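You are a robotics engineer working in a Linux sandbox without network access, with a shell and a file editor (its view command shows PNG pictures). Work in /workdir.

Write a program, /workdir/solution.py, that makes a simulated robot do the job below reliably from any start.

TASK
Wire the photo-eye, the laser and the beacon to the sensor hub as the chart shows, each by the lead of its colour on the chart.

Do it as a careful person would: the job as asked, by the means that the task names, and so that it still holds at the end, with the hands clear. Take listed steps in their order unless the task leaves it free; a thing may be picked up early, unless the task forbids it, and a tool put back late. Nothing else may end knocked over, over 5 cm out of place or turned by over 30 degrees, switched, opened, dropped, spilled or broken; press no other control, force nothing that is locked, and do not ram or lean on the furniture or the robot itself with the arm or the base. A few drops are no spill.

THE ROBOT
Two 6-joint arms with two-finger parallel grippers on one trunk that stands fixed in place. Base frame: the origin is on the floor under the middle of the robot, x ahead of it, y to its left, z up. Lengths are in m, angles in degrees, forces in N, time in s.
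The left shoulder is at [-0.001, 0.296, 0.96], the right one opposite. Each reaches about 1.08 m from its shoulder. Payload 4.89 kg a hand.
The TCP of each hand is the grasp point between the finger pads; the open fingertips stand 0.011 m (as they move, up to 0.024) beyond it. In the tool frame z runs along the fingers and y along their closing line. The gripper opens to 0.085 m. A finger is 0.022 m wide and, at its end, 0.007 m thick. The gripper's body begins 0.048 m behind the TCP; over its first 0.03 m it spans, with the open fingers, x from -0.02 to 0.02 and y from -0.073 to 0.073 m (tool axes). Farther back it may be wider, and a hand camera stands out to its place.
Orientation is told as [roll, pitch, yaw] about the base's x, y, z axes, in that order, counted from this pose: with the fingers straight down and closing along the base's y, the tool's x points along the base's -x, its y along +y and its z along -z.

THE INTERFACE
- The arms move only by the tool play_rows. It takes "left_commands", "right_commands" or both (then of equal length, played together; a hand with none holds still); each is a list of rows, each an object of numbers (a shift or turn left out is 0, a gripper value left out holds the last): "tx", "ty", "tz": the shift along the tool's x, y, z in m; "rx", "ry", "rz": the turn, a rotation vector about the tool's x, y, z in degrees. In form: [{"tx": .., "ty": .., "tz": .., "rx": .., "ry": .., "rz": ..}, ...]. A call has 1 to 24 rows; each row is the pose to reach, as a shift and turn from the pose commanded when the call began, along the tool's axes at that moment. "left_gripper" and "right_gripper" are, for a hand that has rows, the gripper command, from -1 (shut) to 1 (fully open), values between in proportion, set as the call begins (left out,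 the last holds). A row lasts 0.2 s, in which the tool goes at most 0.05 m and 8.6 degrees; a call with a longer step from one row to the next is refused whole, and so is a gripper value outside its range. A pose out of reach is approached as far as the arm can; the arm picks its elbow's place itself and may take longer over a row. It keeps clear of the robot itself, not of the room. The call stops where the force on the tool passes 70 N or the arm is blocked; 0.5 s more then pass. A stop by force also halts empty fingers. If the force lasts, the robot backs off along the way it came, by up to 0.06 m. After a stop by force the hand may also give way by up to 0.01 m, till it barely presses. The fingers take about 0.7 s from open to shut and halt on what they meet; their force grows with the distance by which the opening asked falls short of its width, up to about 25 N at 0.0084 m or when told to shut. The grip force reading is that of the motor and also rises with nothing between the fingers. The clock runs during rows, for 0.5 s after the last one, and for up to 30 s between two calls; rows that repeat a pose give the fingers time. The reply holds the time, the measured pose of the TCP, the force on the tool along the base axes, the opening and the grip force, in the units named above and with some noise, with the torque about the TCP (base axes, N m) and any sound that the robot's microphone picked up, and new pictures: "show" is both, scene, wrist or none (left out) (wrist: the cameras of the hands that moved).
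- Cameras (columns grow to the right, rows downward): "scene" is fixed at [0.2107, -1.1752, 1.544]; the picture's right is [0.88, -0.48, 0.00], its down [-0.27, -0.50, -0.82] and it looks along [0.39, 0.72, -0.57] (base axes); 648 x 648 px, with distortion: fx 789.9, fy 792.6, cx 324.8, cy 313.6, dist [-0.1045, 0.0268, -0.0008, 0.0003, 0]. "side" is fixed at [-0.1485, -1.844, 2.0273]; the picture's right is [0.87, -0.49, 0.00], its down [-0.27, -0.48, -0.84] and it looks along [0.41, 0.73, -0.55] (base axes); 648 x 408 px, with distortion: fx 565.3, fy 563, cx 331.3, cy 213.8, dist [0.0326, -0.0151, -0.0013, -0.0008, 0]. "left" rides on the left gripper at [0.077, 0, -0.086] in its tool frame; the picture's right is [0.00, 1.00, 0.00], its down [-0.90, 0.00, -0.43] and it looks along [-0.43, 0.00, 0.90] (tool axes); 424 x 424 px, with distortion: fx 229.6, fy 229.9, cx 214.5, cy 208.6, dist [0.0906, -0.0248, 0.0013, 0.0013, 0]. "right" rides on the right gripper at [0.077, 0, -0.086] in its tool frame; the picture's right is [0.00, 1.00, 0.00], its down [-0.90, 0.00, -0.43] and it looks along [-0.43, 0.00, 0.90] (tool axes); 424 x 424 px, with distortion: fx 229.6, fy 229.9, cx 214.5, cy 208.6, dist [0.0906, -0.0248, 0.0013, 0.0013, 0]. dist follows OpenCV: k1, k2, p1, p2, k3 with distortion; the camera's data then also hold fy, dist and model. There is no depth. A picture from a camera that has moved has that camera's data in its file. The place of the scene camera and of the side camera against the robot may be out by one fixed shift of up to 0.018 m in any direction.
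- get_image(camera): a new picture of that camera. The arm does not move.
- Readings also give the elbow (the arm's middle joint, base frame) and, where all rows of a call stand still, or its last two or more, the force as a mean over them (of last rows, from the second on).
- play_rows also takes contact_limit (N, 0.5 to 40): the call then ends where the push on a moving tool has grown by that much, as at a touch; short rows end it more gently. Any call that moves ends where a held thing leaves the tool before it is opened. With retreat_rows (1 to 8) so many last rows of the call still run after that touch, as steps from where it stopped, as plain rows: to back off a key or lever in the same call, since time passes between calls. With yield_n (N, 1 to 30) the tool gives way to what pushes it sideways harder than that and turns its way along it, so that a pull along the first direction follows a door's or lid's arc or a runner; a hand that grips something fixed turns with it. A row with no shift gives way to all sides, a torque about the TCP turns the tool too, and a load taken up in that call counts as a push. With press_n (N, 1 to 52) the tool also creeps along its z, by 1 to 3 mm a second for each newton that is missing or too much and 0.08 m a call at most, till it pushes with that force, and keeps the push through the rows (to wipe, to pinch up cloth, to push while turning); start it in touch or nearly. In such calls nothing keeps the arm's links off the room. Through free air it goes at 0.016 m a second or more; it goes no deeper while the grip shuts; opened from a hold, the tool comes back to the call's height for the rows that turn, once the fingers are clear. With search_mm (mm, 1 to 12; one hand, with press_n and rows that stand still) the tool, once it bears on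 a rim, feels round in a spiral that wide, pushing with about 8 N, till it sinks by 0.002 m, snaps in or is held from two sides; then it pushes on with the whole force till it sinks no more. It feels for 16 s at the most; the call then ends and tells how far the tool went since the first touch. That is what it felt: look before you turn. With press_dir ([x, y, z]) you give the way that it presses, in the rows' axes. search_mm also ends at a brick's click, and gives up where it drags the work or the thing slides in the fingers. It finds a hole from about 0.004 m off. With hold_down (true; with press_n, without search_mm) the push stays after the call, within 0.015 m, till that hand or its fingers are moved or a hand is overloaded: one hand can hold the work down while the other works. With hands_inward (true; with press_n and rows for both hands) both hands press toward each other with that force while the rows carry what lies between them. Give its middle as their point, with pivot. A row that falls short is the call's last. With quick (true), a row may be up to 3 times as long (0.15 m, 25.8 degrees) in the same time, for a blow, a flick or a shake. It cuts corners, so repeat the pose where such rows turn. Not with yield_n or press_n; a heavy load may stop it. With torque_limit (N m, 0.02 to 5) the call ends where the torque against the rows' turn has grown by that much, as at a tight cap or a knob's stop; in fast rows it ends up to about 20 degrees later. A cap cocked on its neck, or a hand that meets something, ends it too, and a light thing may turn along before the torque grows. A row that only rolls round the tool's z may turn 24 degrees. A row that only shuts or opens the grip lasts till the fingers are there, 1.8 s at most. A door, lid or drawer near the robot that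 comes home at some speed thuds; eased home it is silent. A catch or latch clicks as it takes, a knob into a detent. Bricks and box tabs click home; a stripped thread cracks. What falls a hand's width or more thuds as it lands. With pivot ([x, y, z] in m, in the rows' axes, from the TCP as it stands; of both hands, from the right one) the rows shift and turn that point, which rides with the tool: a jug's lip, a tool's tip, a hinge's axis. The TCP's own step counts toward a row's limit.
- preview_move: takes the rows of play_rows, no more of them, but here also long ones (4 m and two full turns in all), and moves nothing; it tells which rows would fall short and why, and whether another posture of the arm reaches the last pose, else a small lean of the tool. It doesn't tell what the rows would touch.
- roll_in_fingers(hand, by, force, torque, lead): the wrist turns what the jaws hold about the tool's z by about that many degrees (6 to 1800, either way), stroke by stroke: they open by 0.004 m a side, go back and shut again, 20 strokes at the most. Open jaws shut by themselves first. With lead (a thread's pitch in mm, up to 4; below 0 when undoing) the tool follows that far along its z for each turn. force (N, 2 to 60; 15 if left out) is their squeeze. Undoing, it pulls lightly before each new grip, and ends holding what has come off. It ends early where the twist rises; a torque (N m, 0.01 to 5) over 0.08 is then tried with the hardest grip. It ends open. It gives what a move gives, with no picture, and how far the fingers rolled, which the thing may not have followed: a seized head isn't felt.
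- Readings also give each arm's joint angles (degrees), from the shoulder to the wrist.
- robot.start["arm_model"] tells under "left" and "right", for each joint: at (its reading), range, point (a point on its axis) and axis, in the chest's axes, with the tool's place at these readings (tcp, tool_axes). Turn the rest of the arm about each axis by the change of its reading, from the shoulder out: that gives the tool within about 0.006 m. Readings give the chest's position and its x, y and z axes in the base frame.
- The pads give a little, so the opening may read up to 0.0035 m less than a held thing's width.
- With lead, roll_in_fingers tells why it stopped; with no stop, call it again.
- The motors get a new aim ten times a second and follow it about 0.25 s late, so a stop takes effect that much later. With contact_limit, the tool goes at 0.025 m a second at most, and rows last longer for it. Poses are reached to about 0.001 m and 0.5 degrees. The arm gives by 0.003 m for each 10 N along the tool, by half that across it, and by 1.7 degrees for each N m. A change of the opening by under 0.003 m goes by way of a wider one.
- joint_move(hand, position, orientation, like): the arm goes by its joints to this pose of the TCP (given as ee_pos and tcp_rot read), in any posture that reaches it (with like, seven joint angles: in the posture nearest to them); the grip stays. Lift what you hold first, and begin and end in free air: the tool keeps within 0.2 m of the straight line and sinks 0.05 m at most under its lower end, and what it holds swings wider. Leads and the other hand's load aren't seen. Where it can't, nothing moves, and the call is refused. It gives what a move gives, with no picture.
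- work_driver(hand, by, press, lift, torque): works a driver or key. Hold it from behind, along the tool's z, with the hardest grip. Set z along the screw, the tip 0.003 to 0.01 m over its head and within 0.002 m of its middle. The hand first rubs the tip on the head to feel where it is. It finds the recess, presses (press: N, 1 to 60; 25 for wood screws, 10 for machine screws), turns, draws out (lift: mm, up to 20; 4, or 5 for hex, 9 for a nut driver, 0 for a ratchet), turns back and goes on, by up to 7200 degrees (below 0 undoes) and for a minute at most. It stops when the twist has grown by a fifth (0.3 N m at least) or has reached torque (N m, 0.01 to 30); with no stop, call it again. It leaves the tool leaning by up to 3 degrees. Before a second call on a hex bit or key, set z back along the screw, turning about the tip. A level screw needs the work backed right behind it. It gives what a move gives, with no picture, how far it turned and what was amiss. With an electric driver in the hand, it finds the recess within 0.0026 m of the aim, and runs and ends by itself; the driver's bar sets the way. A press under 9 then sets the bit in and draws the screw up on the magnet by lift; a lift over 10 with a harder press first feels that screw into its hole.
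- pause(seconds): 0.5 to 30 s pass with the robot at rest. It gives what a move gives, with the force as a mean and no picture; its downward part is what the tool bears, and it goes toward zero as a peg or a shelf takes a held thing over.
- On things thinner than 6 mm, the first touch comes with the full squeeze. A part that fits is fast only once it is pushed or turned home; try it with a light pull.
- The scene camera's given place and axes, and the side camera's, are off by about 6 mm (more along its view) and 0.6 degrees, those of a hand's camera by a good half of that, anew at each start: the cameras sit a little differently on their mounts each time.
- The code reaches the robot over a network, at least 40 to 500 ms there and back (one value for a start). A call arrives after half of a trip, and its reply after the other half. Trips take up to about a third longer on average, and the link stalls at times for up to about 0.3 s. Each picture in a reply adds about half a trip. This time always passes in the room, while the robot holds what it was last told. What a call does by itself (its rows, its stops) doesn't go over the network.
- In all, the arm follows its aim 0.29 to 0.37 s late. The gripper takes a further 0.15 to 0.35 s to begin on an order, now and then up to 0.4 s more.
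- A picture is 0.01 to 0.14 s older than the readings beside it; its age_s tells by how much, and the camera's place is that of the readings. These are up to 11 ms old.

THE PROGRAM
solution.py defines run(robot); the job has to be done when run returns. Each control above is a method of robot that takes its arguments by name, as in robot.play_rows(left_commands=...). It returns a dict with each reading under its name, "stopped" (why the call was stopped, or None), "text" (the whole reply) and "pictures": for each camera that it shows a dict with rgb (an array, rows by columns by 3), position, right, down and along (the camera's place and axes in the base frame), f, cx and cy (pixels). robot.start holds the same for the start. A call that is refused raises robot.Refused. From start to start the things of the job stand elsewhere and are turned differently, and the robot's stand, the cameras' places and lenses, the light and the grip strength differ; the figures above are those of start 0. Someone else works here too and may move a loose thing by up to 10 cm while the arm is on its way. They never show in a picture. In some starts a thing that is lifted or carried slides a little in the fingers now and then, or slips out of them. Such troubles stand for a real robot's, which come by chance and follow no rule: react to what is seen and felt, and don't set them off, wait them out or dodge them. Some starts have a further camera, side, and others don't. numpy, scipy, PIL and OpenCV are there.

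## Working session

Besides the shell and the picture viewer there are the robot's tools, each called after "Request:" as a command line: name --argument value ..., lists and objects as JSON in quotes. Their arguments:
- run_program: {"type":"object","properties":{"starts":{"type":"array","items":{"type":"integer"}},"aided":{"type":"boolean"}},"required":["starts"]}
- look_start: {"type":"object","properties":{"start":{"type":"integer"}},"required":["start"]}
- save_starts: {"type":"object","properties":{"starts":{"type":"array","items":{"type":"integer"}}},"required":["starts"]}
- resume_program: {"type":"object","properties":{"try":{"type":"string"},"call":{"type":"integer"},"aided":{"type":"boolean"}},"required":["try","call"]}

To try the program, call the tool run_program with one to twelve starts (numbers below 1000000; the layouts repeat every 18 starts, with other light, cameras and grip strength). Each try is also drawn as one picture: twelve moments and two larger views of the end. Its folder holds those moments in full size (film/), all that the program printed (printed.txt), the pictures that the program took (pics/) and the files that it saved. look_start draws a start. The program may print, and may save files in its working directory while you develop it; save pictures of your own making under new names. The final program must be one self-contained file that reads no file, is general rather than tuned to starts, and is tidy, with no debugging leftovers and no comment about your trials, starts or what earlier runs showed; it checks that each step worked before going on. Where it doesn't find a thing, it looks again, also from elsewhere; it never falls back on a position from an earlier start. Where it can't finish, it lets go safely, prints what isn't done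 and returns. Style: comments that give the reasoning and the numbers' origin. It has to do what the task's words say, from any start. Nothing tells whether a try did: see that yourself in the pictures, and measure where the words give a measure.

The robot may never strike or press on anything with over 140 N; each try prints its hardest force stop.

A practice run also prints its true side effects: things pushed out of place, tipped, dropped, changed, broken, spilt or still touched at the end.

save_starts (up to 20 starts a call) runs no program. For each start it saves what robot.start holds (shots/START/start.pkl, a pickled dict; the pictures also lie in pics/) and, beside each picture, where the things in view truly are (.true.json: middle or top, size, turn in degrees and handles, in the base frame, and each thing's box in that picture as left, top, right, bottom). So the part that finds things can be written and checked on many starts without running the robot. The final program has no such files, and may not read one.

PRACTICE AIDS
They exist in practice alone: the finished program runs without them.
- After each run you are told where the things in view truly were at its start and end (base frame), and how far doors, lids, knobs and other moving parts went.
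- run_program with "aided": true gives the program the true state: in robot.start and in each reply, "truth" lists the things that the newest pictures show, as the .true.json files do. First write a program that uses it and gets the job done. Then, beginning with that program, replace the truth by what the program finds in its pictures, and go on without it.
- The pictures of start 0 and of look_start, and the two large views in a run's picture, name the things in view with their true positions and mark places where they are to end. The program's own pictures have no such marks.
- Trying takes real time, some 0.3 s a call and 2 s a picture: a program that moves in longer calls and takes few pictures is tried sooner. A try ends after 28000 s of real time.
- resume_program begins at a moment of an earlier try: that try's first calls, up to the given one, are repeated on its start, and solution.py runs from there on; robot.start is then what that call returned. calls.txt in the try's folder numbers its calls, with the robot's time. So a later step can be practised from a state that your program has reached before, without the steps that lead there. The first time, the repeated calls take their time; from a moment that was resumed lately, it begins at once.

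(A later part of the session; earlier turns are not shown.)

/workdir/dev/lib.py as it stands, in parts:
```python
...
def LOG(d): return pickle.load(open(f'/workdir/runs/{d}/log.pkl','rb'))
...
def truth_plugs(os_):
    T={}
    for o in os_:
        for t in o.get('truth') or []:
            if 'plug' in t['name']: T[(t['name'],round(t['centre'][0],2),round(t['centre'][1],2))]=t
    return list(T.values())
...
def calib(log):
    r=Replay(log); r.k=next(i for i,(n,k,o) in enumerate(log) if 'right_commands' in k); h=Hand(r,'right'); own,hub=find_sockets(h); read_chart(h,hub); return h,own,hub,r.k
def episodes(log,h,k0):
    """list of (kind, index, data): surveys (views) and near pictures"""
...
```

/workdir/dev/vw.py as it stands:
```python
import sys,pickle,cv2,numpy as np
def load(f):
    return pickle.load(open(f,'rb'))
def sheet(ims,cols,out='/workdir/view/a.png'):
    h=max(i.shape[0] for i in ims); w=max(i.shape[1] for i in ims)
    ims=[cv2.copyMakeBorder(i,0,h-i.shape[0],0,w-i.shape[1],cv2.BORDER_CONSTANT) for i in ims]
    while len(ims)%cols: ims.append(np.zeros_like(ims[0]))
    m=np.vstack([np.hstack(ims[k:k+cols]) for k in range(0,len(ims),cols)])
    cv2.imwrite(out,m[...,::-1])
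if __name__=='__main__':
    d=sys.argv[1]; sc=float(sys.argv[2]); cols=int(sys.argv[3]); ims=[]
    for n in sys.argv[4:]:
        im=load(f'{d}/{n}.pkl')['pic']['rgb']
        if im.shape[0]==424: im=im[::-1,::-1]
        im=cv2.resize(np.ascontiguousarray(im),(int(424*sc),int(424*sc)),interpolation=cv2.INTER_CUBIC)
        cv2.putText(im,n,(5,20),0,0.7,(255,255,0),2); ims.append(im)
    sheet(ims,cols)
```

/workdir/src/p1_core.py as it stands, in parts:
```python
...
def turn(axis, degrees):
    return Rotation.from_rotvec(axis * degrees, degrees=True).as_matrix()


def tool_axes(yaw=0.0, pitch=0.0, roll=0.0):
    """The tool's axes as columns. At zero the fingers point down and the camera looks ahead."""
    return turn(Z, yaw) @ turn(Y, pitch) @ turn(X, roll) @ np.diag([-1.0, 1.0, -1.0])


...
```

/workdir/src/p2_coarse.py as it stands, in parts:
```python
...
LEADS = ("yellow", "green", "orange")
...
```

```bash
cd /workdir && cat runs/009_start202/printed.txt | head -40; echo; cat runs/009_start207/printed.txt | head -50; cat dev/story.py
```

```text
48 5 y:0.468 g:0.466 o:0.468
Moving the green lead, held 0.01 m from its plug. [-0.105 -0.322  0.008] -84 0.04 [-0.25  -0.639]
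110 5 y:0.466 g:0.376! o:0.474
Moving the orange lead, held 0.40 m from its plug. [-0.03   0.085  0.003] 87 0.44 [-0.255 -0.38 ]
175 5 y:0.468 g:0.374! o:0.382!
Plugging the yellow lead in at y = 0.246. [-0.071  0.289  0.007] 92
   hover [0.0005 0.0001 0.0001] 0 0.84
   push [-0.0221  0.2462  0.0626] snap
227 5 y:0.478 g:0.378! o:0.382! -22.1
Plugging the yellow lead in at y = -0.017. [-0.079 -0.092  0.007] -61
   hover [0.0003 0.0004 0.0008] -1 0.87
   push [-0.0212 -0.0161  0.0627] snap
278 5 y:0.489 g:0.376! o:0.382! -22.8 -22.5
287 7 y:0.489 g:0.468 o:0.384! -22.8 -22.5
Plugging the green lead in at y = 0.146. [-0.153 -0.213  0.007] 75
   hover [ 0.0001 -0.0001  0.0005] 0 0.9
   push [-0.0217  0.1462  0.0627] snap
339 5 y:0.494 g:0.470 o:0.486! -22.7 -22.5 -22.1
348 7 y:0.494 g:0.472 o:0.366! -22.7 -22.5 -22.1
367 12 y:0.486 g:0.472 o:0.372! -22.6 -22.4 -22.1
Moving the orange lead, held 0.01 m from its plug. [ 0.004 -0.348  0.009] -36 0.06 [-0.145 -0.748]
The grasp failed, with the fingers 0.0032 m open at [ 0.005 -0.346  0.024].
408 5 y:0.482 g:0.470 o:0.476! -22.9 -22.7 -22.1
421 7 y:0.482 g:0.472 o:0.360! -22.9 -22.7 -22.1
440 12 y:0.478 g:0.478 o:0.360! -22.8 -22.3 -22.1
Moving the orange lead, held 0.07 m from its plug. [-0.06  -0.298  0.003] -39 0.09 [-0.105 -0.35 ]
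494 5 y:0.488 g:0.464 o:0.476 -22.8 -22.4 -22.0
Moving the orange lead, held 0.01 m from its plug. [-0.04  -0.505  0.009] -78 0.05 [-0.145 -0.748]
551 5 y:0.484 g:0.470 o:0.286! -22.4 -22.5 -21.8
Plugging the green lead in at y = -0.107. [-0.185 -0.213  0.007] -95
   hover [0.0005 0.0007 0.0002] 0 0.91
   push [-0.0214 -0.1065  0.0623] snap
602 5 y:0.485 g:0.472 o:0.278! -23.0 -22.6 -22.2 -21.7
614 7 y:0.485 g:0.472 o:0.468 -23.0 -22.6 -22.2 -21.7
Plugging the orange lead in at y = 0.028. [-0.253 -0.328  0.007] 107
   hover [ 0.0005 -0.0004  0.0003] -1 0.78
   push [-0.0227  0.0285  0.062 ] snap
667 5 y:0.483 g:0.476 o:0.420! -22.6 -22.7 -22.2 -21.8 -22.2
676 7 y:0.483 g:0.476 o:0.420! -22.6 -22.7 -22.2 -21.8 -22.2
695 12 y:0.480 g:0.480 o:0.420! -22.7 -22.3 -22.2 -21.8 -22.4

47 5 y:0.462 g:0.462 o:0.470
Moving the green lead, held 0.01 m from its plug. [-0.167 -0.202  0.007] -90 0.04 [-0.25  -0.639]
109 5 y:0.462 g:0.374! o:0.462
Moving the orange lead, held 0.09 m from its plug. [-0.038 -0.159  0.003] 68 0.1 [-0.195 -0.08 ]
158 5 y:0.462 g:0.376! o:0.470
Moving the orange lead, held 0.01 m from its plug. [-0.214 -0.179  0.007] 70 0.04 [-0.145 -0.748]
225 5 y:0.458 g:0.374! o:0.304!
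Moving the yellow lead, held 0.11 m from its plug. [-0.066  0.1    0.003] 73 0.12 [-0.165  0.04 ]
271 5 y:0.464 g:0.376! o:0.306!
Plugging the yellow lead in at y = 0.245. [-0.171  0.139  0.007] 99
   hover [ 0.0009 -0.0003  0.0005] 0 0.88
   push [-0.0224  0.2458  0.0621] snap
320 5 y:0.476 g:0.378! o:0.310! -22.1
Plugging the yellow lead in at y = -0.017. [-0.151 -0.102  0.007] -78
   hover [0.0003 0.0004 0.0009] -1 0.89
   push [-0.0205 -0.0168  0.0621] snap
369 5 y:0.480 g:0.374! o:0.304! -22.5 -22.2
378 7 y:0.480 g:0.460 o:0.474 -22.5 -22.2
Plugging the green lead in at y = 0.145. [-0.145 -0.216  0.007] 74
   hover [ 0.0003 -0.0002  0.0006] 0 0.91
   push [-0.0231  0.1456  0.0621] snap
429 5 y:0.484 g:0.470 o:0.302! -21.9 -22.4 -22.3
Plugging the green lead in at y = -0.107. [-0.215 -0.189  0.007] -91
   hover [0.0006 0.0011 0.0008] 0 0.91
   push [-0.0204 -0.1067  0.062 ] snap
480 5 y:0.482 g:0.468 o:0.308! -22.4 -22.2 -22.2 -21.8
492 7 y:0.482 g:0.468 o:0.470 -22.4 -22.2 -22.2 -21.8
Plugging the orange lead in at y = 0.028. [-0.109 -0.314  0.007] 80
   hover [0.0007 0.0002 0.0009] 0 0.82
   push [-0.0243  0.028   0.0623] snap
542 5 y:0.480 g:0.474 o:0.258! -22.1 -22.0 -22.2 -21.7 -22.6
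552 7 y:0.480 g:0.474 o:0.258! -22.1 -22.0 -22.2 -21.7 -22.6
570 12 y:0.484 g:0.478 o:0.254! -22.5 -22.2 -22.2 -21.8 -22.6
Moving the orange lead, held 0.01 m from its plug. [-0.266 -0.035  0.02 ] 4 0.09 [-0.165 -0.05 ]
The grasp failed, with the fingers 0.0031 m open at [-0.265 -0.037  0.031].
610 5 y:0.483 g:0.474 o:0.252! -22.2 -22.7 -22.3 -21.7 -22.7
622 7 y:0.483 g:0.476 o:0.252! -22.2 -22.7 -22.3 -21.7 -22.7
641 12 y:0.482 g:0.476 o:0.250! -22.3 -22.3 -22.3 -21.7 -22.7
Moving the orange lead, held 0.05 m from its plug. [-0.195 -0.017  0.031] 25 0.18 [-0.105  0.13 ]
Drawing the orange lead ended early: stopped in row 5 (right hand): the force on the tool changed by as much as was asked; the  [-0.194 -0.017  0.098]
685 5 y:0.482 g:0.472 o:0.248! -22.3 -22.6 -22.4 -21.8 -23.2
693 7 y:0.482 g:0.476 o:0.248! -22.3 -22.6 -22.4 -21.8 -23.2
712 12 y:0.480 g:0.478 o:0.252! -22.4 -22.2 -22.3 -21.7 -23.3
Moving the orange lead, held 0.06 m from its plug. [-0.193 -0.009  0.036] 20 0.4 [-0.105 -0.08 ]
Drawing the orange lead ended early: stopped in row 4 (right hand): the force on the tool changed by as much as was asked; the  [-0.193 -0.007  0.095]
757 5 y:0.481 g:0.470 o:0.244! -22.9 -22.0 -22.4 -21.8 -23.4
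767 7 y:0.481 g:0.470 o:0.244! -22.9 -22.0 -22.4 -21.8 -23.4
786 12 y:0.480 g:0.478 o:0.246! -22.7 -22.4 -22.5 -22.0 -23.6
Pushing a orange plug home again.
   push [-0.0238  0.0283  0.0639] None
from lib import *
d=sys.argv[1]; a=int(sys.argv[2]) if len(sys.argv)>2 else 0; b=int(sys.argv[3]) if len(sys.argv)>3 else 15
log=LOG(d); h,own,hub,k0=calib(log); E=episodes(log,h,k0); S=[e[1] for e in E if e[0]=='survey']; ims=[]
for n,vs in list(enumerate(S))[a:b]:
    im=mosaic(vs[:7]); end=S[n+1][0].i if n+1<len(S) else len(log); last=None
    for m,k,o in log[vs[-1].i:end]:
        if m=='play_rows' and o['right_opening']<0.0152:
            p=(np.array(o['right_ee_pos'])-h.origin)@h.frame
            if last is None: cv2.circle(im,mpx(p),5,(0,0,255),1)
            else: cv2.line(im,mpx(last),mpx(p),(0,0,255),1)
            last=p
    cv2.putText(im,f"{n} t={vs[0].r['time']:.0f} c{vs[0].i}",(400,180),0,0.5,(255,255,255),1); ims.append(im)
vsheet(ims,3)
```

```bash
cd /workdir/dev && python story.py ../runs/009_start202 0 18 && cp ../view/a.png ../view/s202.png && python story.py ../runs/009_start207 0 12 && cp ../view/a.png ../view/s207.png; cat lib.py
```

```text
import sys,pickle,glob,numpy as np,cv2
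sys.path.insert(0,'/workdir/dev')
from vw import sheet as vsheet
def load_src():
    g={}
    for f in sorted(glob.glob('/workdir/src/p*.py')): exec(compile(open(f).read(),f,'exec'),g)
    return g
globals().update(load_src())
def LOG(d): return pickle.load(open(f'/workdir/runs/{d}/log.pkl','rb'))
def mkview(o,origin=np.zeros(3),frame=np.eye(3),err=np.zeros(6)):
    class R:
        start=o
        def get_image(s,camera): return o
    h=Hand(R(),'right'); h.origin=origin; h.frame=frame; h.camera_error=err; return h.look()
def pics(log): return [o for n,k,o in log if n=='get_image' and 'right' in o['pictures']]
def flip(im,sc=1): return cv2.resize(np.ascontiguousarray(im[::-1,::-1]),None,fx=sc,fy=sc,interpolation=cv2.INTER_CUBIC if sc>1 else cv2.INTER_AREA)
def truth_plugs(os_):
    T={}
    for o in os_:
        for t in o.get('truth') or []:
            if 'plug' in t['name']: T[(t['name'],round(t['centre'][0],2),round(t['centre'][1],2))]=t
    return list(T.values())
def plug_err(p,colour,T,origin,frame):
    c=origin+frame@(p.place+0.0055*p.axis); T=[t for t in T if t['name'].startswith(colour)]
    if not T: return 'no truth'
    t=min(T,key=lambda t:np.linalg.norm(t['centre']-c)); d=(c-t['centre'])@frame@turn(Z,p.yaw)*1000
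    return f"[{d[0]:.1f} {d[1]:.1f} {d[2]:.1f} y{(p.yaw-t['yaw'])%180-90:.0f} r{p.rise:.0f}/{90-t['tilt']} m{p.match:.2f}]"
def draw_leads(views,leads,k=2):
    v=views[k]; pts=sheet(np.array([0.04,0.40,0.003]),-Y,-X,int(1.16/0.0013),int(0.4/0.0013),0.0013)
    im=np.zeros(pts.shape,np.uint8); best=np.full(pts.shape[:2],9.)
    for v in views:
        m=np.ones(v.rgb.shape[:2],np.float32); m[CLEAR_ROWS:]=0
        d=np.where(v.sample(m,pts)>0.99,np.linalg.norm(pts-v.place,axis=-1),9); w=d<best; im[w]=v.sample(v.rgb,pts)[w]; best=np.minimum(best,d)
    def px(p): return np.stack([(0.40-p[...,1])/0.0013,(0.04-p[...,0])/0.0013],-1).round().astype(np.int32)
    for c,L in leads.items():
        if not L: continue
        for p in L.line[::3]: cv2.circle(im,tuple(px(p)),1,(0,0,0) if p[2]<0.008 else (0,0,255) if p[2]<0.025 else (255,255,255),-1)
        for p in L.plugs:
            if p: cv2.line(im,tuple(px(p.place)),tuple(px(p.place+PIN_END*p.axis)),(255,0,255),1)
    return im
class Replay:
    def __init__(s,log): s.log=log; s.start=log[0][2]; s.k=1; s.Refused=Exception
    def __getattr__(s,n):
        def g(**k):
            m,kk,o=s.log[s.k]; assert m==n,(m,n,s.k); s.k+=1; return o
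        return g
def calib(log):
    r=Replay(log); r.k=next(i for i,(n,k,o) in enumerate(log) if 'right_commands' in k); h=Hand(r,'right'); own,hub=find_sockets(h); read_chart(h,hub); return h,own,hub,r.k
def episodes(log,h,k0):
    """list of (kind, index, data): surveys (views) and near pictures"""
    out=[]
    for i in range(k0,len(log)):
        n,k,o=log[i]
        if n=='get_image' and 'right' in o['pictures']:
            v=mkview(o,h.origin,h.frame,h.camera_error); v.o=o; v.i=i; v.r=next(x[2] for x in log[i::-1] if 'right_opening' in x[2])
            if v.r['right_opening']>0.07:
                if out and out[-1][0]=='survey': out[-1][1].append(v)
                else: out.append(('survey',[v]))
            else: out.append(('near',v))
    return out
def mosaic(views,pitch=0.002):
    pts=sheet(np.array([0.04,0.42,0.003]),-Y,-X,int(1.16/pitch),int(0.38/pitch),pitch)
    im=np.zeros(pts.shape,np.uint8); best=np.full(pts.shape[:2],9.)
    for v in views:
        m=np.ones(v.rgb.shape[:2],np.float32); m[CLEAR_ROWS:]=0
        d=np.where(v.sample(m,pts)>0.99,np.linalg.norm(pts-v.place,axis=-1)+(0.3 if v.place[0]<-0.25 else 0),9); w=d<best; im[w]=v.sample(v.rgb,pts)[w]; best=np.minimum(best,d)
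    return im
def mpx(p,pitch=0.002): return (int(round((0.42-p[1])/pitch)),int(round((0.04-p[0])/pitch)))
```

View /workdir/view/s202.png

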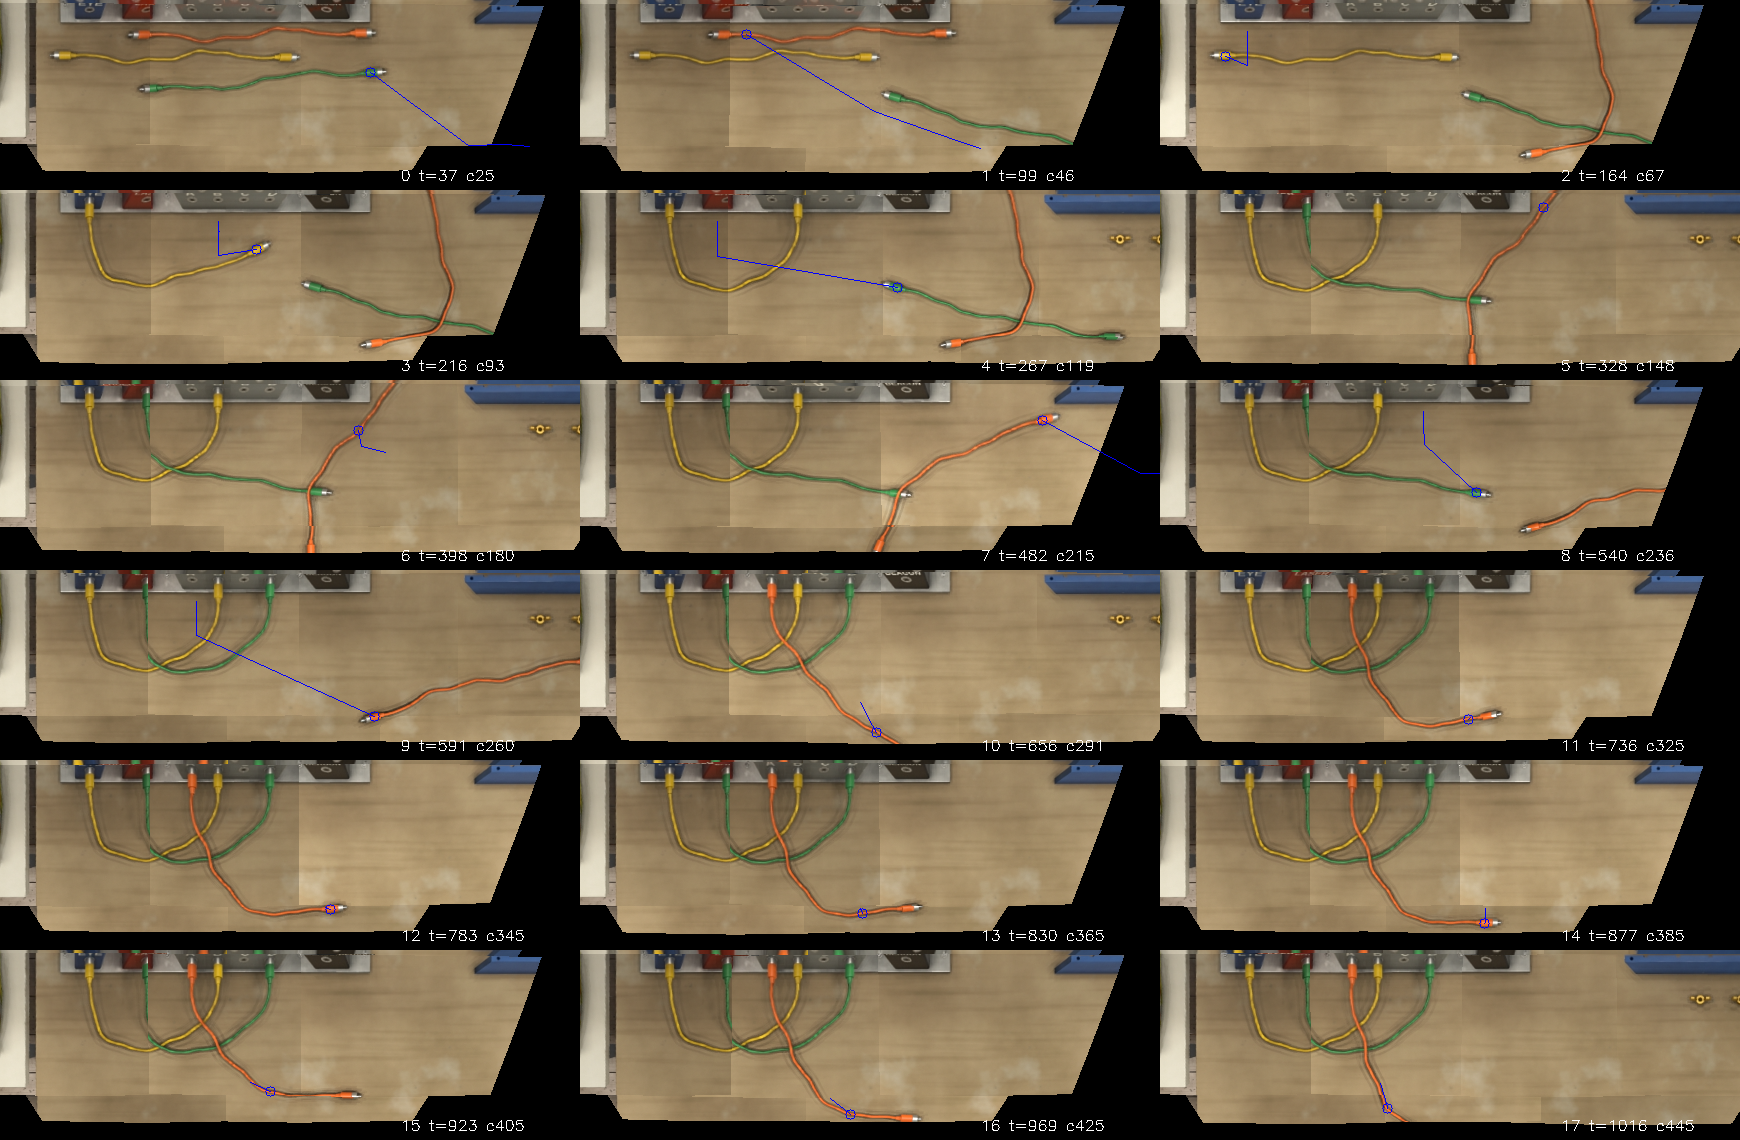

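View /workdir/view/s207.png

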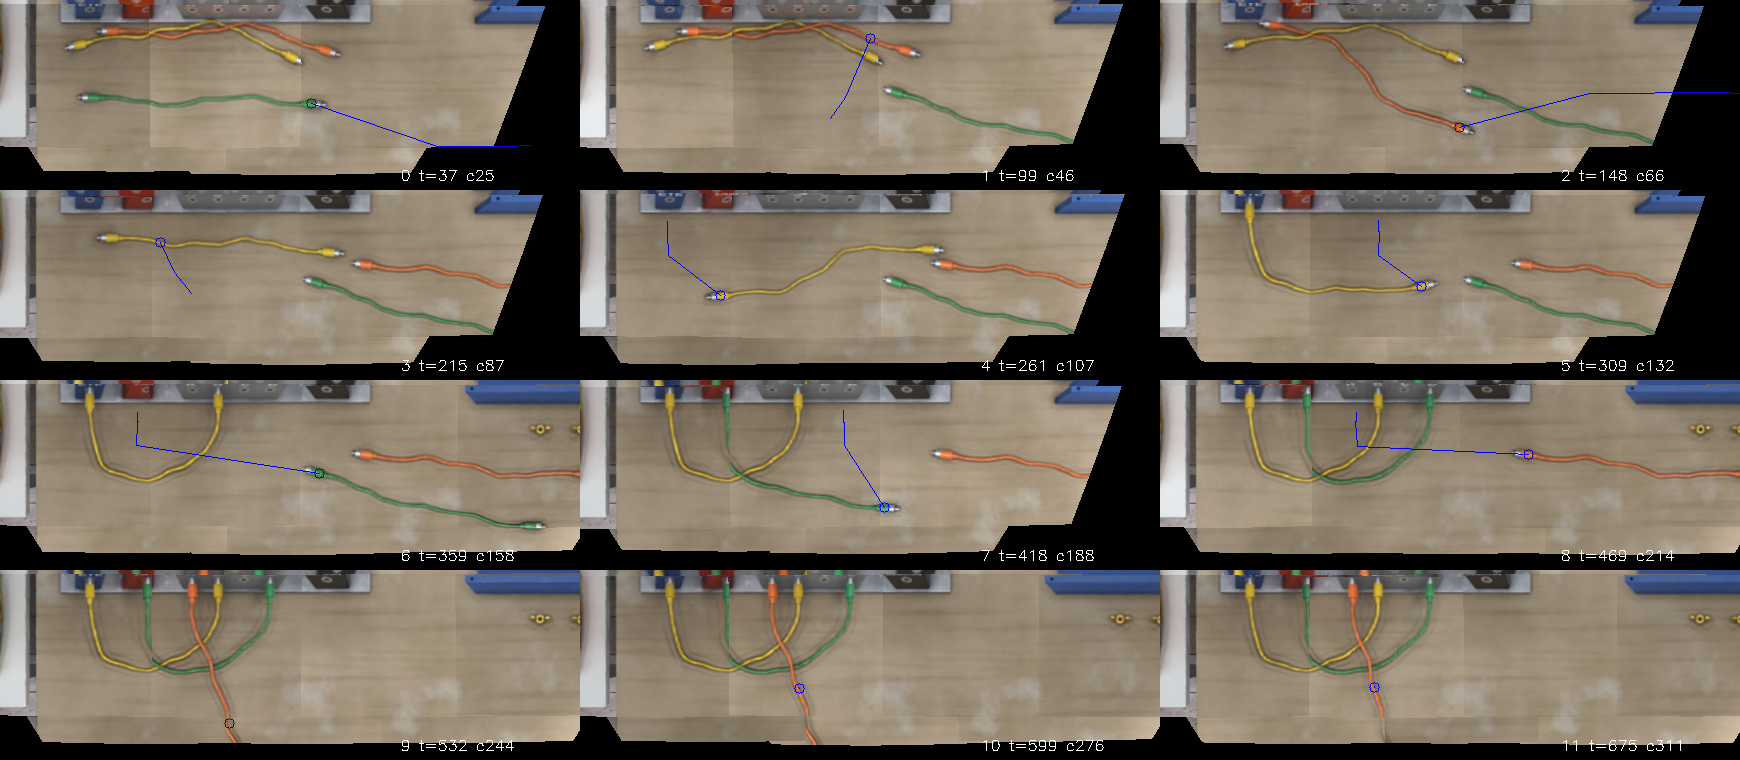

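```bash
cd /workdir/dev && for s in 198 204 214 200; do (python story.py ../runs/009_start$s 0 12 && cp ../view/a.png ../view/s$s.png); done; cat vw.py
```

```text
import sys,pickle,cv2,numpy as np
def load(f):
    return pickle.load(open(f,'rb'))
def sheet(ims,cols,out='/workdir/view/a.png'):
    h=max(i.shape[0] for i in ims); w=max(i.shape[1] for i in ims)
    ims=[cv2.copyMakeBorder(i,0,h-i.shape[0],0,w-i.shape[1],cv2.BORDER_CONSTANT) for i in ims]
    while len(ims)%cols: ims.append(np.zeros_like(ims[0]))
    m=np.vstack([np.hstack(ims[k:k+cols]) for k in range(0,len(ims),cols)])
    cv2.imwrite(out,m[...,::-1])
if __name__=='__main__':
    d=sys.argv[1]; sc=float(sys.argv[2]); cols=int(sys.argv[3]); ims=[]
    for n in sys.argv[4:]:
        im=load(f'{d}/{n}.pkl')['pic']['rgb']
        if im.shape[0]==424: im=im[::-1,::-1]
        im=cv2.resize(np.ascontiguousarray(im),(int(424*sc),int(424*sc)),interpolation=cv2.INTER_CUBIC)
        cv2.putText(im,n,(5,20),0,0.7,(255,255,0),2); ims.append(im)
    sheet(ims,cols)
```

View /workdir/view/s204.png

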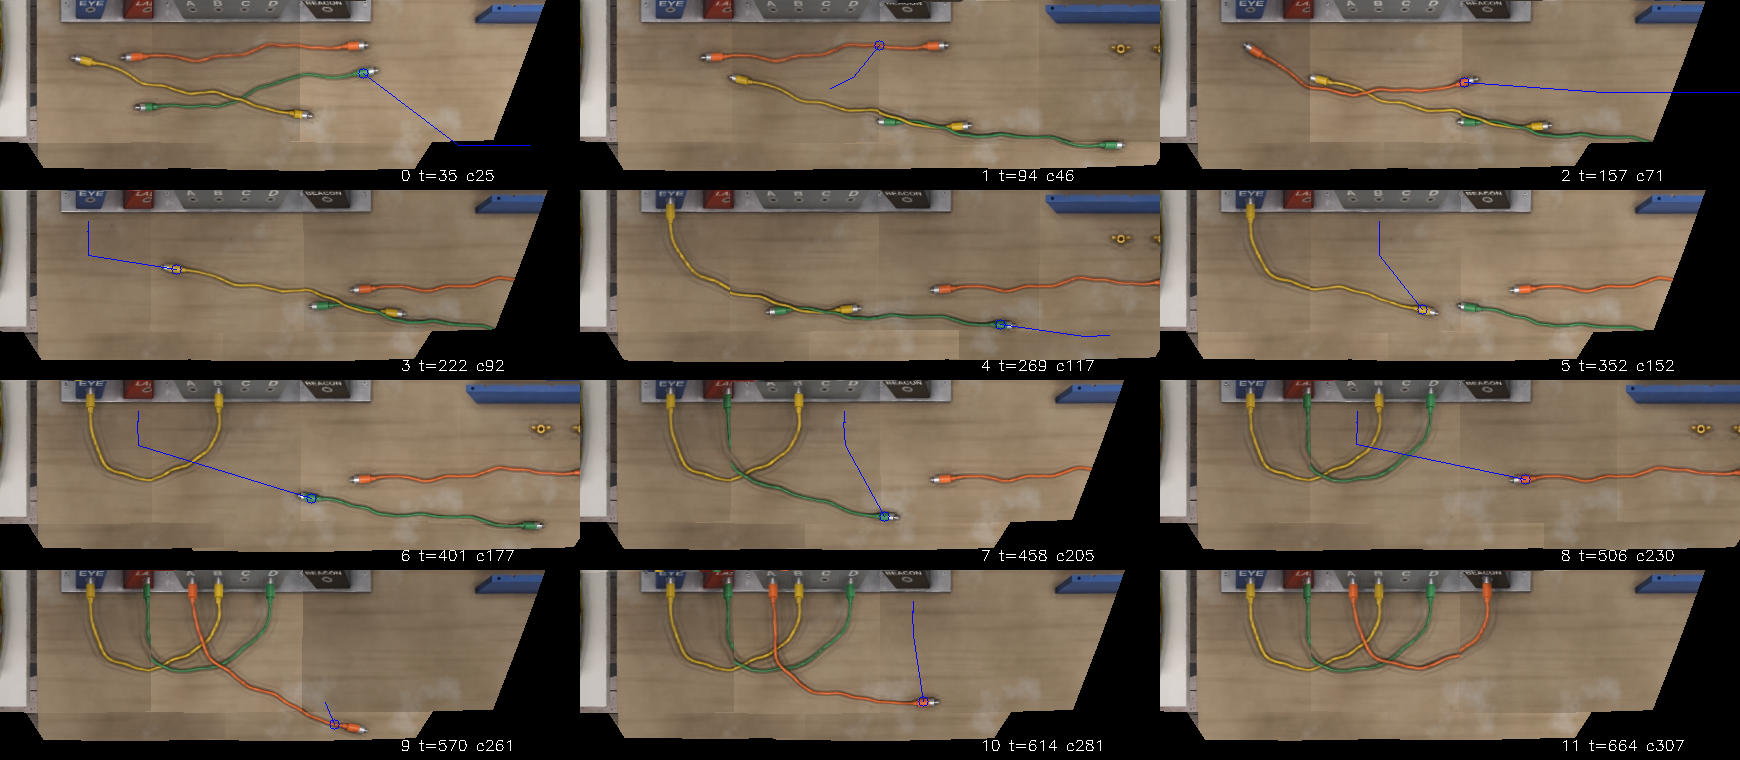

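View /workdir/view/s200.png

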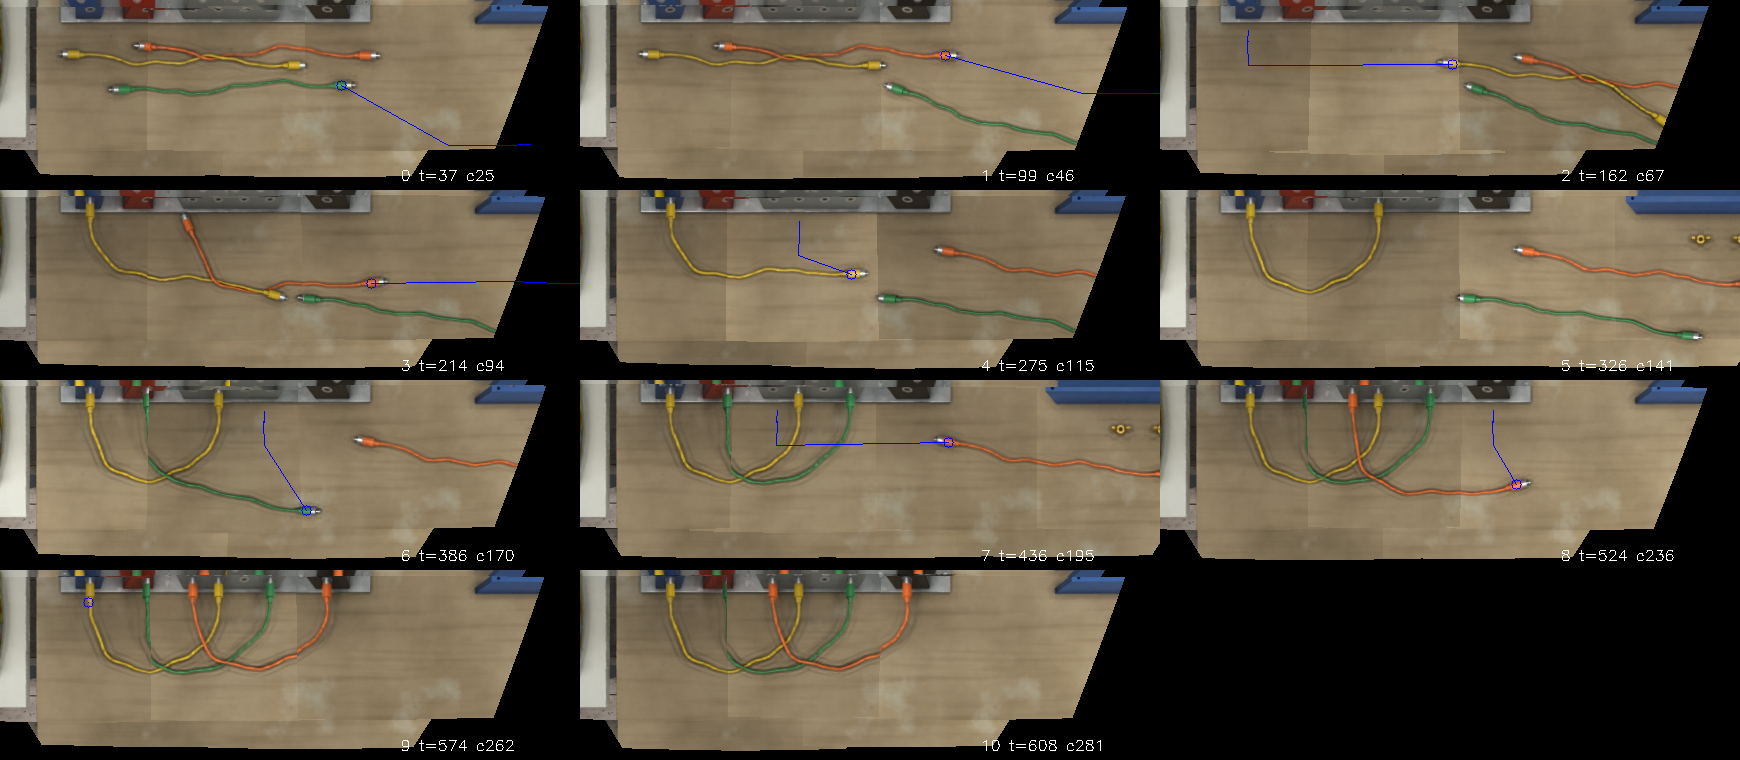

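```bash
cd /workdir/dev && cat > t7.py <<'EOF'
from lib import *
from multiprocessing import Pool
def one(d):
    log=LOG(d); h,own,hub,k0=calib(log); E=episodes(log,h,k0); S=[e[1] for e in E if e[0]=='survey']; out=[d]
    for n,vs in enumerate(S):
        T=truth_plugs([v.o for v in vs]); s=''
        for c in LEADS:
            P=[((np.array(t['centre'])-h.origin)@h.frame,t) for t in T if t['name'].startswith(c)]
            if sum(p[2]>0.04 and p[0]>-0.03 for p,t in P)==1:
                s+=' '.join(f"{c[0]} {p.round(3)} yaw{t['yaw']:.0f} rise{90-t['tilt']}" for p,t in P if not(p[2]>0.04 and p[0]>-0.03)) or c[0]+' unseen'
        if s: out.append(f'  {n} {s}')
    return '\n'.join(out)
if __name__=='__main__':
    import os
    with Pool(6) as p:
        for r in p.map(one,[os.path.basename(x) for x in sys.argv[1:]]): print(r)
EOF
nproc; python t7.py ../runs/009_*
```

```text
2
009_start198
  4 y [-0.178 -0.106  0.008] yaw-177 rise0
  5 y [-0.178 -0.106  0.008] yaw-177 rise0
  7 g [-0.16  -0.19   0.008] yaw-167 rise0
  9 o [-0.179 -0.31   0.008] yaw-173 rise0
009_start199
  3 y [-0.186 -0.104  0.008] yaw-177 rise0
  5 g [-0.242 -0.19   0.008] yaw170 rise0
  7 o [-0.256 -0.294  0.008] yaw173 rise0
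  8 o [-0.226 -0.273  0.008] yaw-177 rise0
009_start200
  3 y [-0.168 -0.129  0.007] yaw164 rise3
  4 y [-0.126 -0.129  0.007] yaw-179 rise0
  6 g [-0.219 -0.198  0.007] yaw178 rise0
  8 o [-0.168 -0.297  0.007] yaw-166 rise0
009_start201
  4 y [-0.141 -0.105  0.007] yaw-163 rise0
  6 g [-0.221 -0.193  0.007] yaw178 rise0
  8 o [-0.183 -0.306  0.007] yaw-170 rise0
009_start202
  3 y [-0.076 -0.097  0.008] yaw-153 rise0
  5 g [-0.178 -0.218  0.008] yaw176 rise0
  6 g [-0.181 -0.219  0.008] yaw175 rise0
  7 g [-0.185 -0.218  0.008] yaw174 rise0
  8 g [-0.185 -0.218  0.008] yaw173 rise0
  10 o [-0.335 -0.251  0.008] yaw-35 rise0
  11 o [-0.249 -0.238  0.008] yaw12 rise0
  12 o [-0.256 -0.246  0.008] yaw5 rise0
  13 o [-0.254 -0.238  0.007] yaw7 rise0
  14 o [-0.284 -0.236  0.008] yaw0 rise0
  15 o [-0.249 -0.277  0.008] yaw-2 rise0
  16 o [-0.296 -0.235  0.008] yaw-2 rise0
  17 o [-0.331 -0.196  0.008] yaw-8 rise0
009_start203
  4 y [-0.117 -0.101  0.007] yaw-158 rise0
  6 g [-0.216 -0.195  0.007] yaw179 rise0
  8 o [-0.096 -0.234  0.007] yaw-128 rise0
009_start204
  4 y [-0.197 -0.115  0.007] yaw-175 rise0
  5 y [-0.201 -0.11   0.007] yaw167 rise0
  7 g [-0.233 -0.193  0.007] yaw175 rise0
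  9 o [-0.277 -0.288  0.007] yaw168 rise0
  10 o [-0.224 -0.273  0.007] yaw-177 rise0
009_start205
  4 y [-0.16  -0.102  0.007] yaw-167 rise0
  6 g [-0.244 -0.19   0.007] yaw171 rise0
  8 o [-0.024 -0.284  0.006] yaw51 rise0
  9 o [-0.08  -0.333  0.007] yaw25 rise0
009_start206
  3 y [-0.195 -0.116  0.007] yaw-174 rise0
  4 y [-0.169 -0.116  0.007] yaw177 rise0
  6 g [-0.243 -0.191  0.007] yaw172 rise0
  8 o [-0.18  -0.314  0.007] yaw-172 rise0
009_start207
  5 y [-0.149 -0.106  0.007] yaw-169 rise0
  7 g [-0.214 -0.194  0.007] yaw178 rise0
  9 o [-0.375 -0.082 -0.098] yaw-73 rise73
  10 o [-0.374 -0.081 -0.098] yaw-72 rise73
  11 o [-0.371 -0.061 -0.105] yaw-64 rise75
  12 o [-0.374 -0.041 -0.11 ] yaw-64 rise75
  13 o [-0.376 -0.042 -0.109] yaw-66 rise75
  14 o [-0.376 -0.042 -0.109] yaw-66 rise75
  15 o [-0.376 -0.042 -0.109] yaw-66 rise75
  16 o [-0.375 -0.025 -0.113] yaw-66 rise76
  17 o [-0.375 -0.025 -0.113] yaw-66 rise76
009_start210
  3 y [-0.149 -0.107  0.007] yaw-163 rise0
  5 g [-0.213 -0.2    0.007] yaw177 rise0
  7 o [-0.205 -0.315  0.007] yaw-178 rise0
009_start214
  4 y [-0.182 -0.109  0.007] yaw-170 rise0
  5 y [-0.17  -0.113  0.007] yaw177 rise0
  7 g [-0.214 -0.194  0.007] yaw179 rise0
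  9 o [-0.146 -0.3    0.007] yaw-161 rise0
```

```bash
cd /workdir/dev && cat > t8.py <<'EOF'
from lib import *
from multiprocessing import Pool
def one(d):
    log=LOG(d); out=[]; last=None
    for i,(n,k,o) in enumerate(log):
        if 'right_opening' in o: last=o
        if n=='get_image' and 'right' in o['pictures'] and 0.01<last['right_opening']<0.02 and abs(last['right_gripper_force'])>10:
            r,p,y=last['right_tcp_rot']; A=tool_axes(y,p,r); P=np.array(last['right_ee_pos'])
            T=[t for t in o.get('truth') or [] if 'plug' in t['name']]
            if not T: out.append('none'); continue
            t=min(T,key=lambda t:np.linalg.norm(t['centre']-P)); q=(t['centre']-P)@turn(Z,y)*1000
            out.append(f"{t['name'][0]}({q[0]:.1f} {q[1]:.1f} {q[2]:.1f} r{90-t['tilt']})")
    return d[-3:]+' '+' '.join(a+('>' if k%2==0 else '|') for k,a in enumerate(out))
if __name__=='__main__':
    import os
    with Pool(2) as p:
        for r in p.map(one,[os.path.basename(x) for x in sys.argv[1:]]): print(r)
EOF
python t8.py ../runs/009_*
```

```text
198 y(6.3 0.3 -16.7 r0)> y(6.7 0.0 -16.7 r0)| y(3.7 -0.2 -16.1 r0)> y(4.6 0.3 -17.2 r-1)| g(5.2 0.2 -16.4 r0)> g(5.0 0.1 -16.8 r0)| g(5.0 0.1 -17.2 r0)> g(4.5 0.4 -16.6 r0)| o(5.5 -0.1 -17.2 r0)> o(6.4 0.1 -17.1 r-2)| o(6.6 0.1 -17.3 r0)> o(7.1 -0.5 -17.1 r-2)|
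199 y(7.1 -0.1 -16.3 r0)> y(6.5 0.2 -16.3 r0)| y(5.4 0.4 -17.8 r0)> y(5.6 0.2 -17.5 r0)| g(5.7 -0.2 -16.6 r0)> g(5.8 -0.2 -17.1 r0)| g(5.4 0.1 -16.9 r0)> g(5.0 0.3 -16.8 r0)| o(6.4 0.2 -16.2 r0)> o(6.3 -0.2 -16.7 r0)| o(5.9 0.2 -16.8 r0)> o(5.6 0.0 -17.2 r0)|
200 y(5.5 -0.1 -17.2 r0)> y(6.2 -0.4 -16.8 r0)| y(6.3 0.0 -16.3 r-1)> y(6.8 0.4 -16.9 r-1)| g(5.2 -0.5 -16.7 r0)> g(5.5 0.1 -17.0 r0)| g(6.0 0.1 -16.6 r0)> g(6.1 -0.5 -17.6 r0)| o(4.0 -0.1 -17.3 r0)> o(4.7 0.4 -17.1 r0)| o(5.1 -0.2 -16.2 r0)> o(5.3 -0.3 -16.9 r0)|
201 y(6.4 0.6 -17.5 r0)> y(6.3 0.0 -17.0 r0)| y(5.0 -0.1 -16.5 r0)> y(5.4 -0.2 -16.8 r-1)| g(9.1 0.0 -17.3 r0)> g(9.0 -0.5 -17.2 r0)| g(4.7 -0.3 -17.8 r0)> g(4.6 -0.0 -17.9 r0)| o(6.4 0.1 -17.4 r0)> o(6.0 -0.2 -16.7 r0)| o(4.6 0.3 -17.4 r0)> o(4.8 -0.6 -16.5 r0)|
202 y(6.7 -0.1 -16.7 r0)> y(6.9 0.1 -17.1 r0)| y(5.9 -0.2 -16.3 r0)> y(5.9 0.1 -17.2 r0)| g(6.4 0.4 -17.4 r0)> g(6.6 -0.3 -17.3 r0)| g(6.1 -0.2 -16.6 r0)> g(5.5 0.1 -16.8 r0)| o(7.0 -0.5 -16.3 r-1)> o(6.3 -0.2 -16.2 r-1)|
203 y(7.0 0.3 -16.1 r0)> y(7.2 -0.1 -17.1 r0)| y(5.6 -0.0 -17.3 r0)> y(5.3 -0.6 -17.1 r0)| g(4.5 -0.5 -17.4 r0)> g(4.3 0.3 -16.6 r0)| g(5.2 0.2 -17.4 r0)> g(5.5 0.0 -17.0 r0)| o(5.7 -0.1 -16.7 r0)> o(6.0 0.1 -16.7 r0)| o(6.9 -0.4 -16.3 r0)> o(7.2 -0.1 -16.7 r0)|
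204 y(5.1 0.2 -16.3 r0)> y(5.4 0.4 -17.2 r-1)| y(4.9 0.3 -16.7 r0)> y(4.9 0.1 -17.2 r-2)| g(4.5 -0.4 -16.3 r0)> g(5.4 0.2 -16.3 r0)| g(5.1 0.4 -16.7 r0)> g(5.1 -0.7 -17.3 r0)| o(6.3 -0.1 -16.4 r0)> o(6.0 -0.2 -17.0 r0)| o(6.1 0.3 -16.5 r0)> o(6.0 -0.4 -17.4 r0)|
205 y(5.5 0.4 -17.3 r0)> y(5.1 0.1 -16.7 r0)| y(7.2 0.1 -16.4 r0)> y(7.2 0.0 -16.1 r-1)| g(4.8 -0.4 -17.4 r0)> g(4.9 0.4 -17.0 r0)| g(5.6 0.2 -16.6 r0)> g(4.9 -0.3 -17.6 r1)| o(5.0 0.1 -16.3 r-1)> o(5.3 0.5 -16.4 r-1)| o(8.2 -0.4 -17.2 r0)> o(8.8 -0.2 -16.7 r0)|
206 y(6.0 -0.5 -17.3 r0)> y(5.5 -0.2 -16.6 r-1)| y(4.4 -0.2 -16.6 r0)> y(4.1 0.1 -17.6 r0)| g(4.0 0.3 -17.2 r0)> g(4.7 -0.1 -17.2 r0)| g(6.2 -0.5 -16.9 r0)> g(6.9 -0.1 -16.9 r-1)| o(6.4 -0.4 -17.2 r0)> o(5.7 -0.5 -17.2 r0)| o(3.8 -0.1 -16.5 r0)> o(4.0 -0.1 -17.2 r1)|
207 y(6.8 -0.4 -16.8 r0)> y(7.4 0.6 -17.1 r0)| y(5.3 0.3 -16.4 r0)> y(5.7 0.4 -16.3 r0)| g(7.8 0.3 -16.7 r0)> g(7.2 0.5 -16.8 r-1)| g(5.6 -0.2 -16.8 r0)> g(5.3 -0.1 -17.7 r0)| o(9.2 0.2 -17.3 r0)> o(8.9 -0.2 -16.8 r0)|
210 y(5.6 -0.1 -17.3 r0)> y(5.5 -0.2 -16.8 r-1)| y(5.1 -0.2 -17.3 r0)> y(5.0 -0.0 -16.2 r-1)| g(6.1 -0.3 -16.8 r0)> g(5.9 0.2 -16.8 r-1)| g(4.9 0.3 -16.4 r0)> g(5.0 -0.2 -16.5 r0)| o(5.2 0.0 -16.3 r0)> o(5.9 -0.2 -16.5 r-1)| o(6.0 0.3 -16.6 r0)> o(6.2 -0.1 -16.6 r0)|
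214 y(6.4 -0.4 -16.4 r0)> y(6.7 -0.1 -16.4 r-1)| y(4.7 0.1 -17.1 r0)> y(4.3 -0.2 -17.0 r-4)| g(4.2 -0.5 -17.2 r0)> g(5.0 -0.1 -17.0 r-6)| g(5.3 -0.1 -17.3 r0)> g(5.6 -0.6 -17.2 r0)| o(5.8 -0.6 -16.4 r-1)> o(5.8 -0.1 -16.5 r-1)| o(5.3 0.3 -16.3 r0)> o(5.8 0.1 -16.5 r-1)|
```

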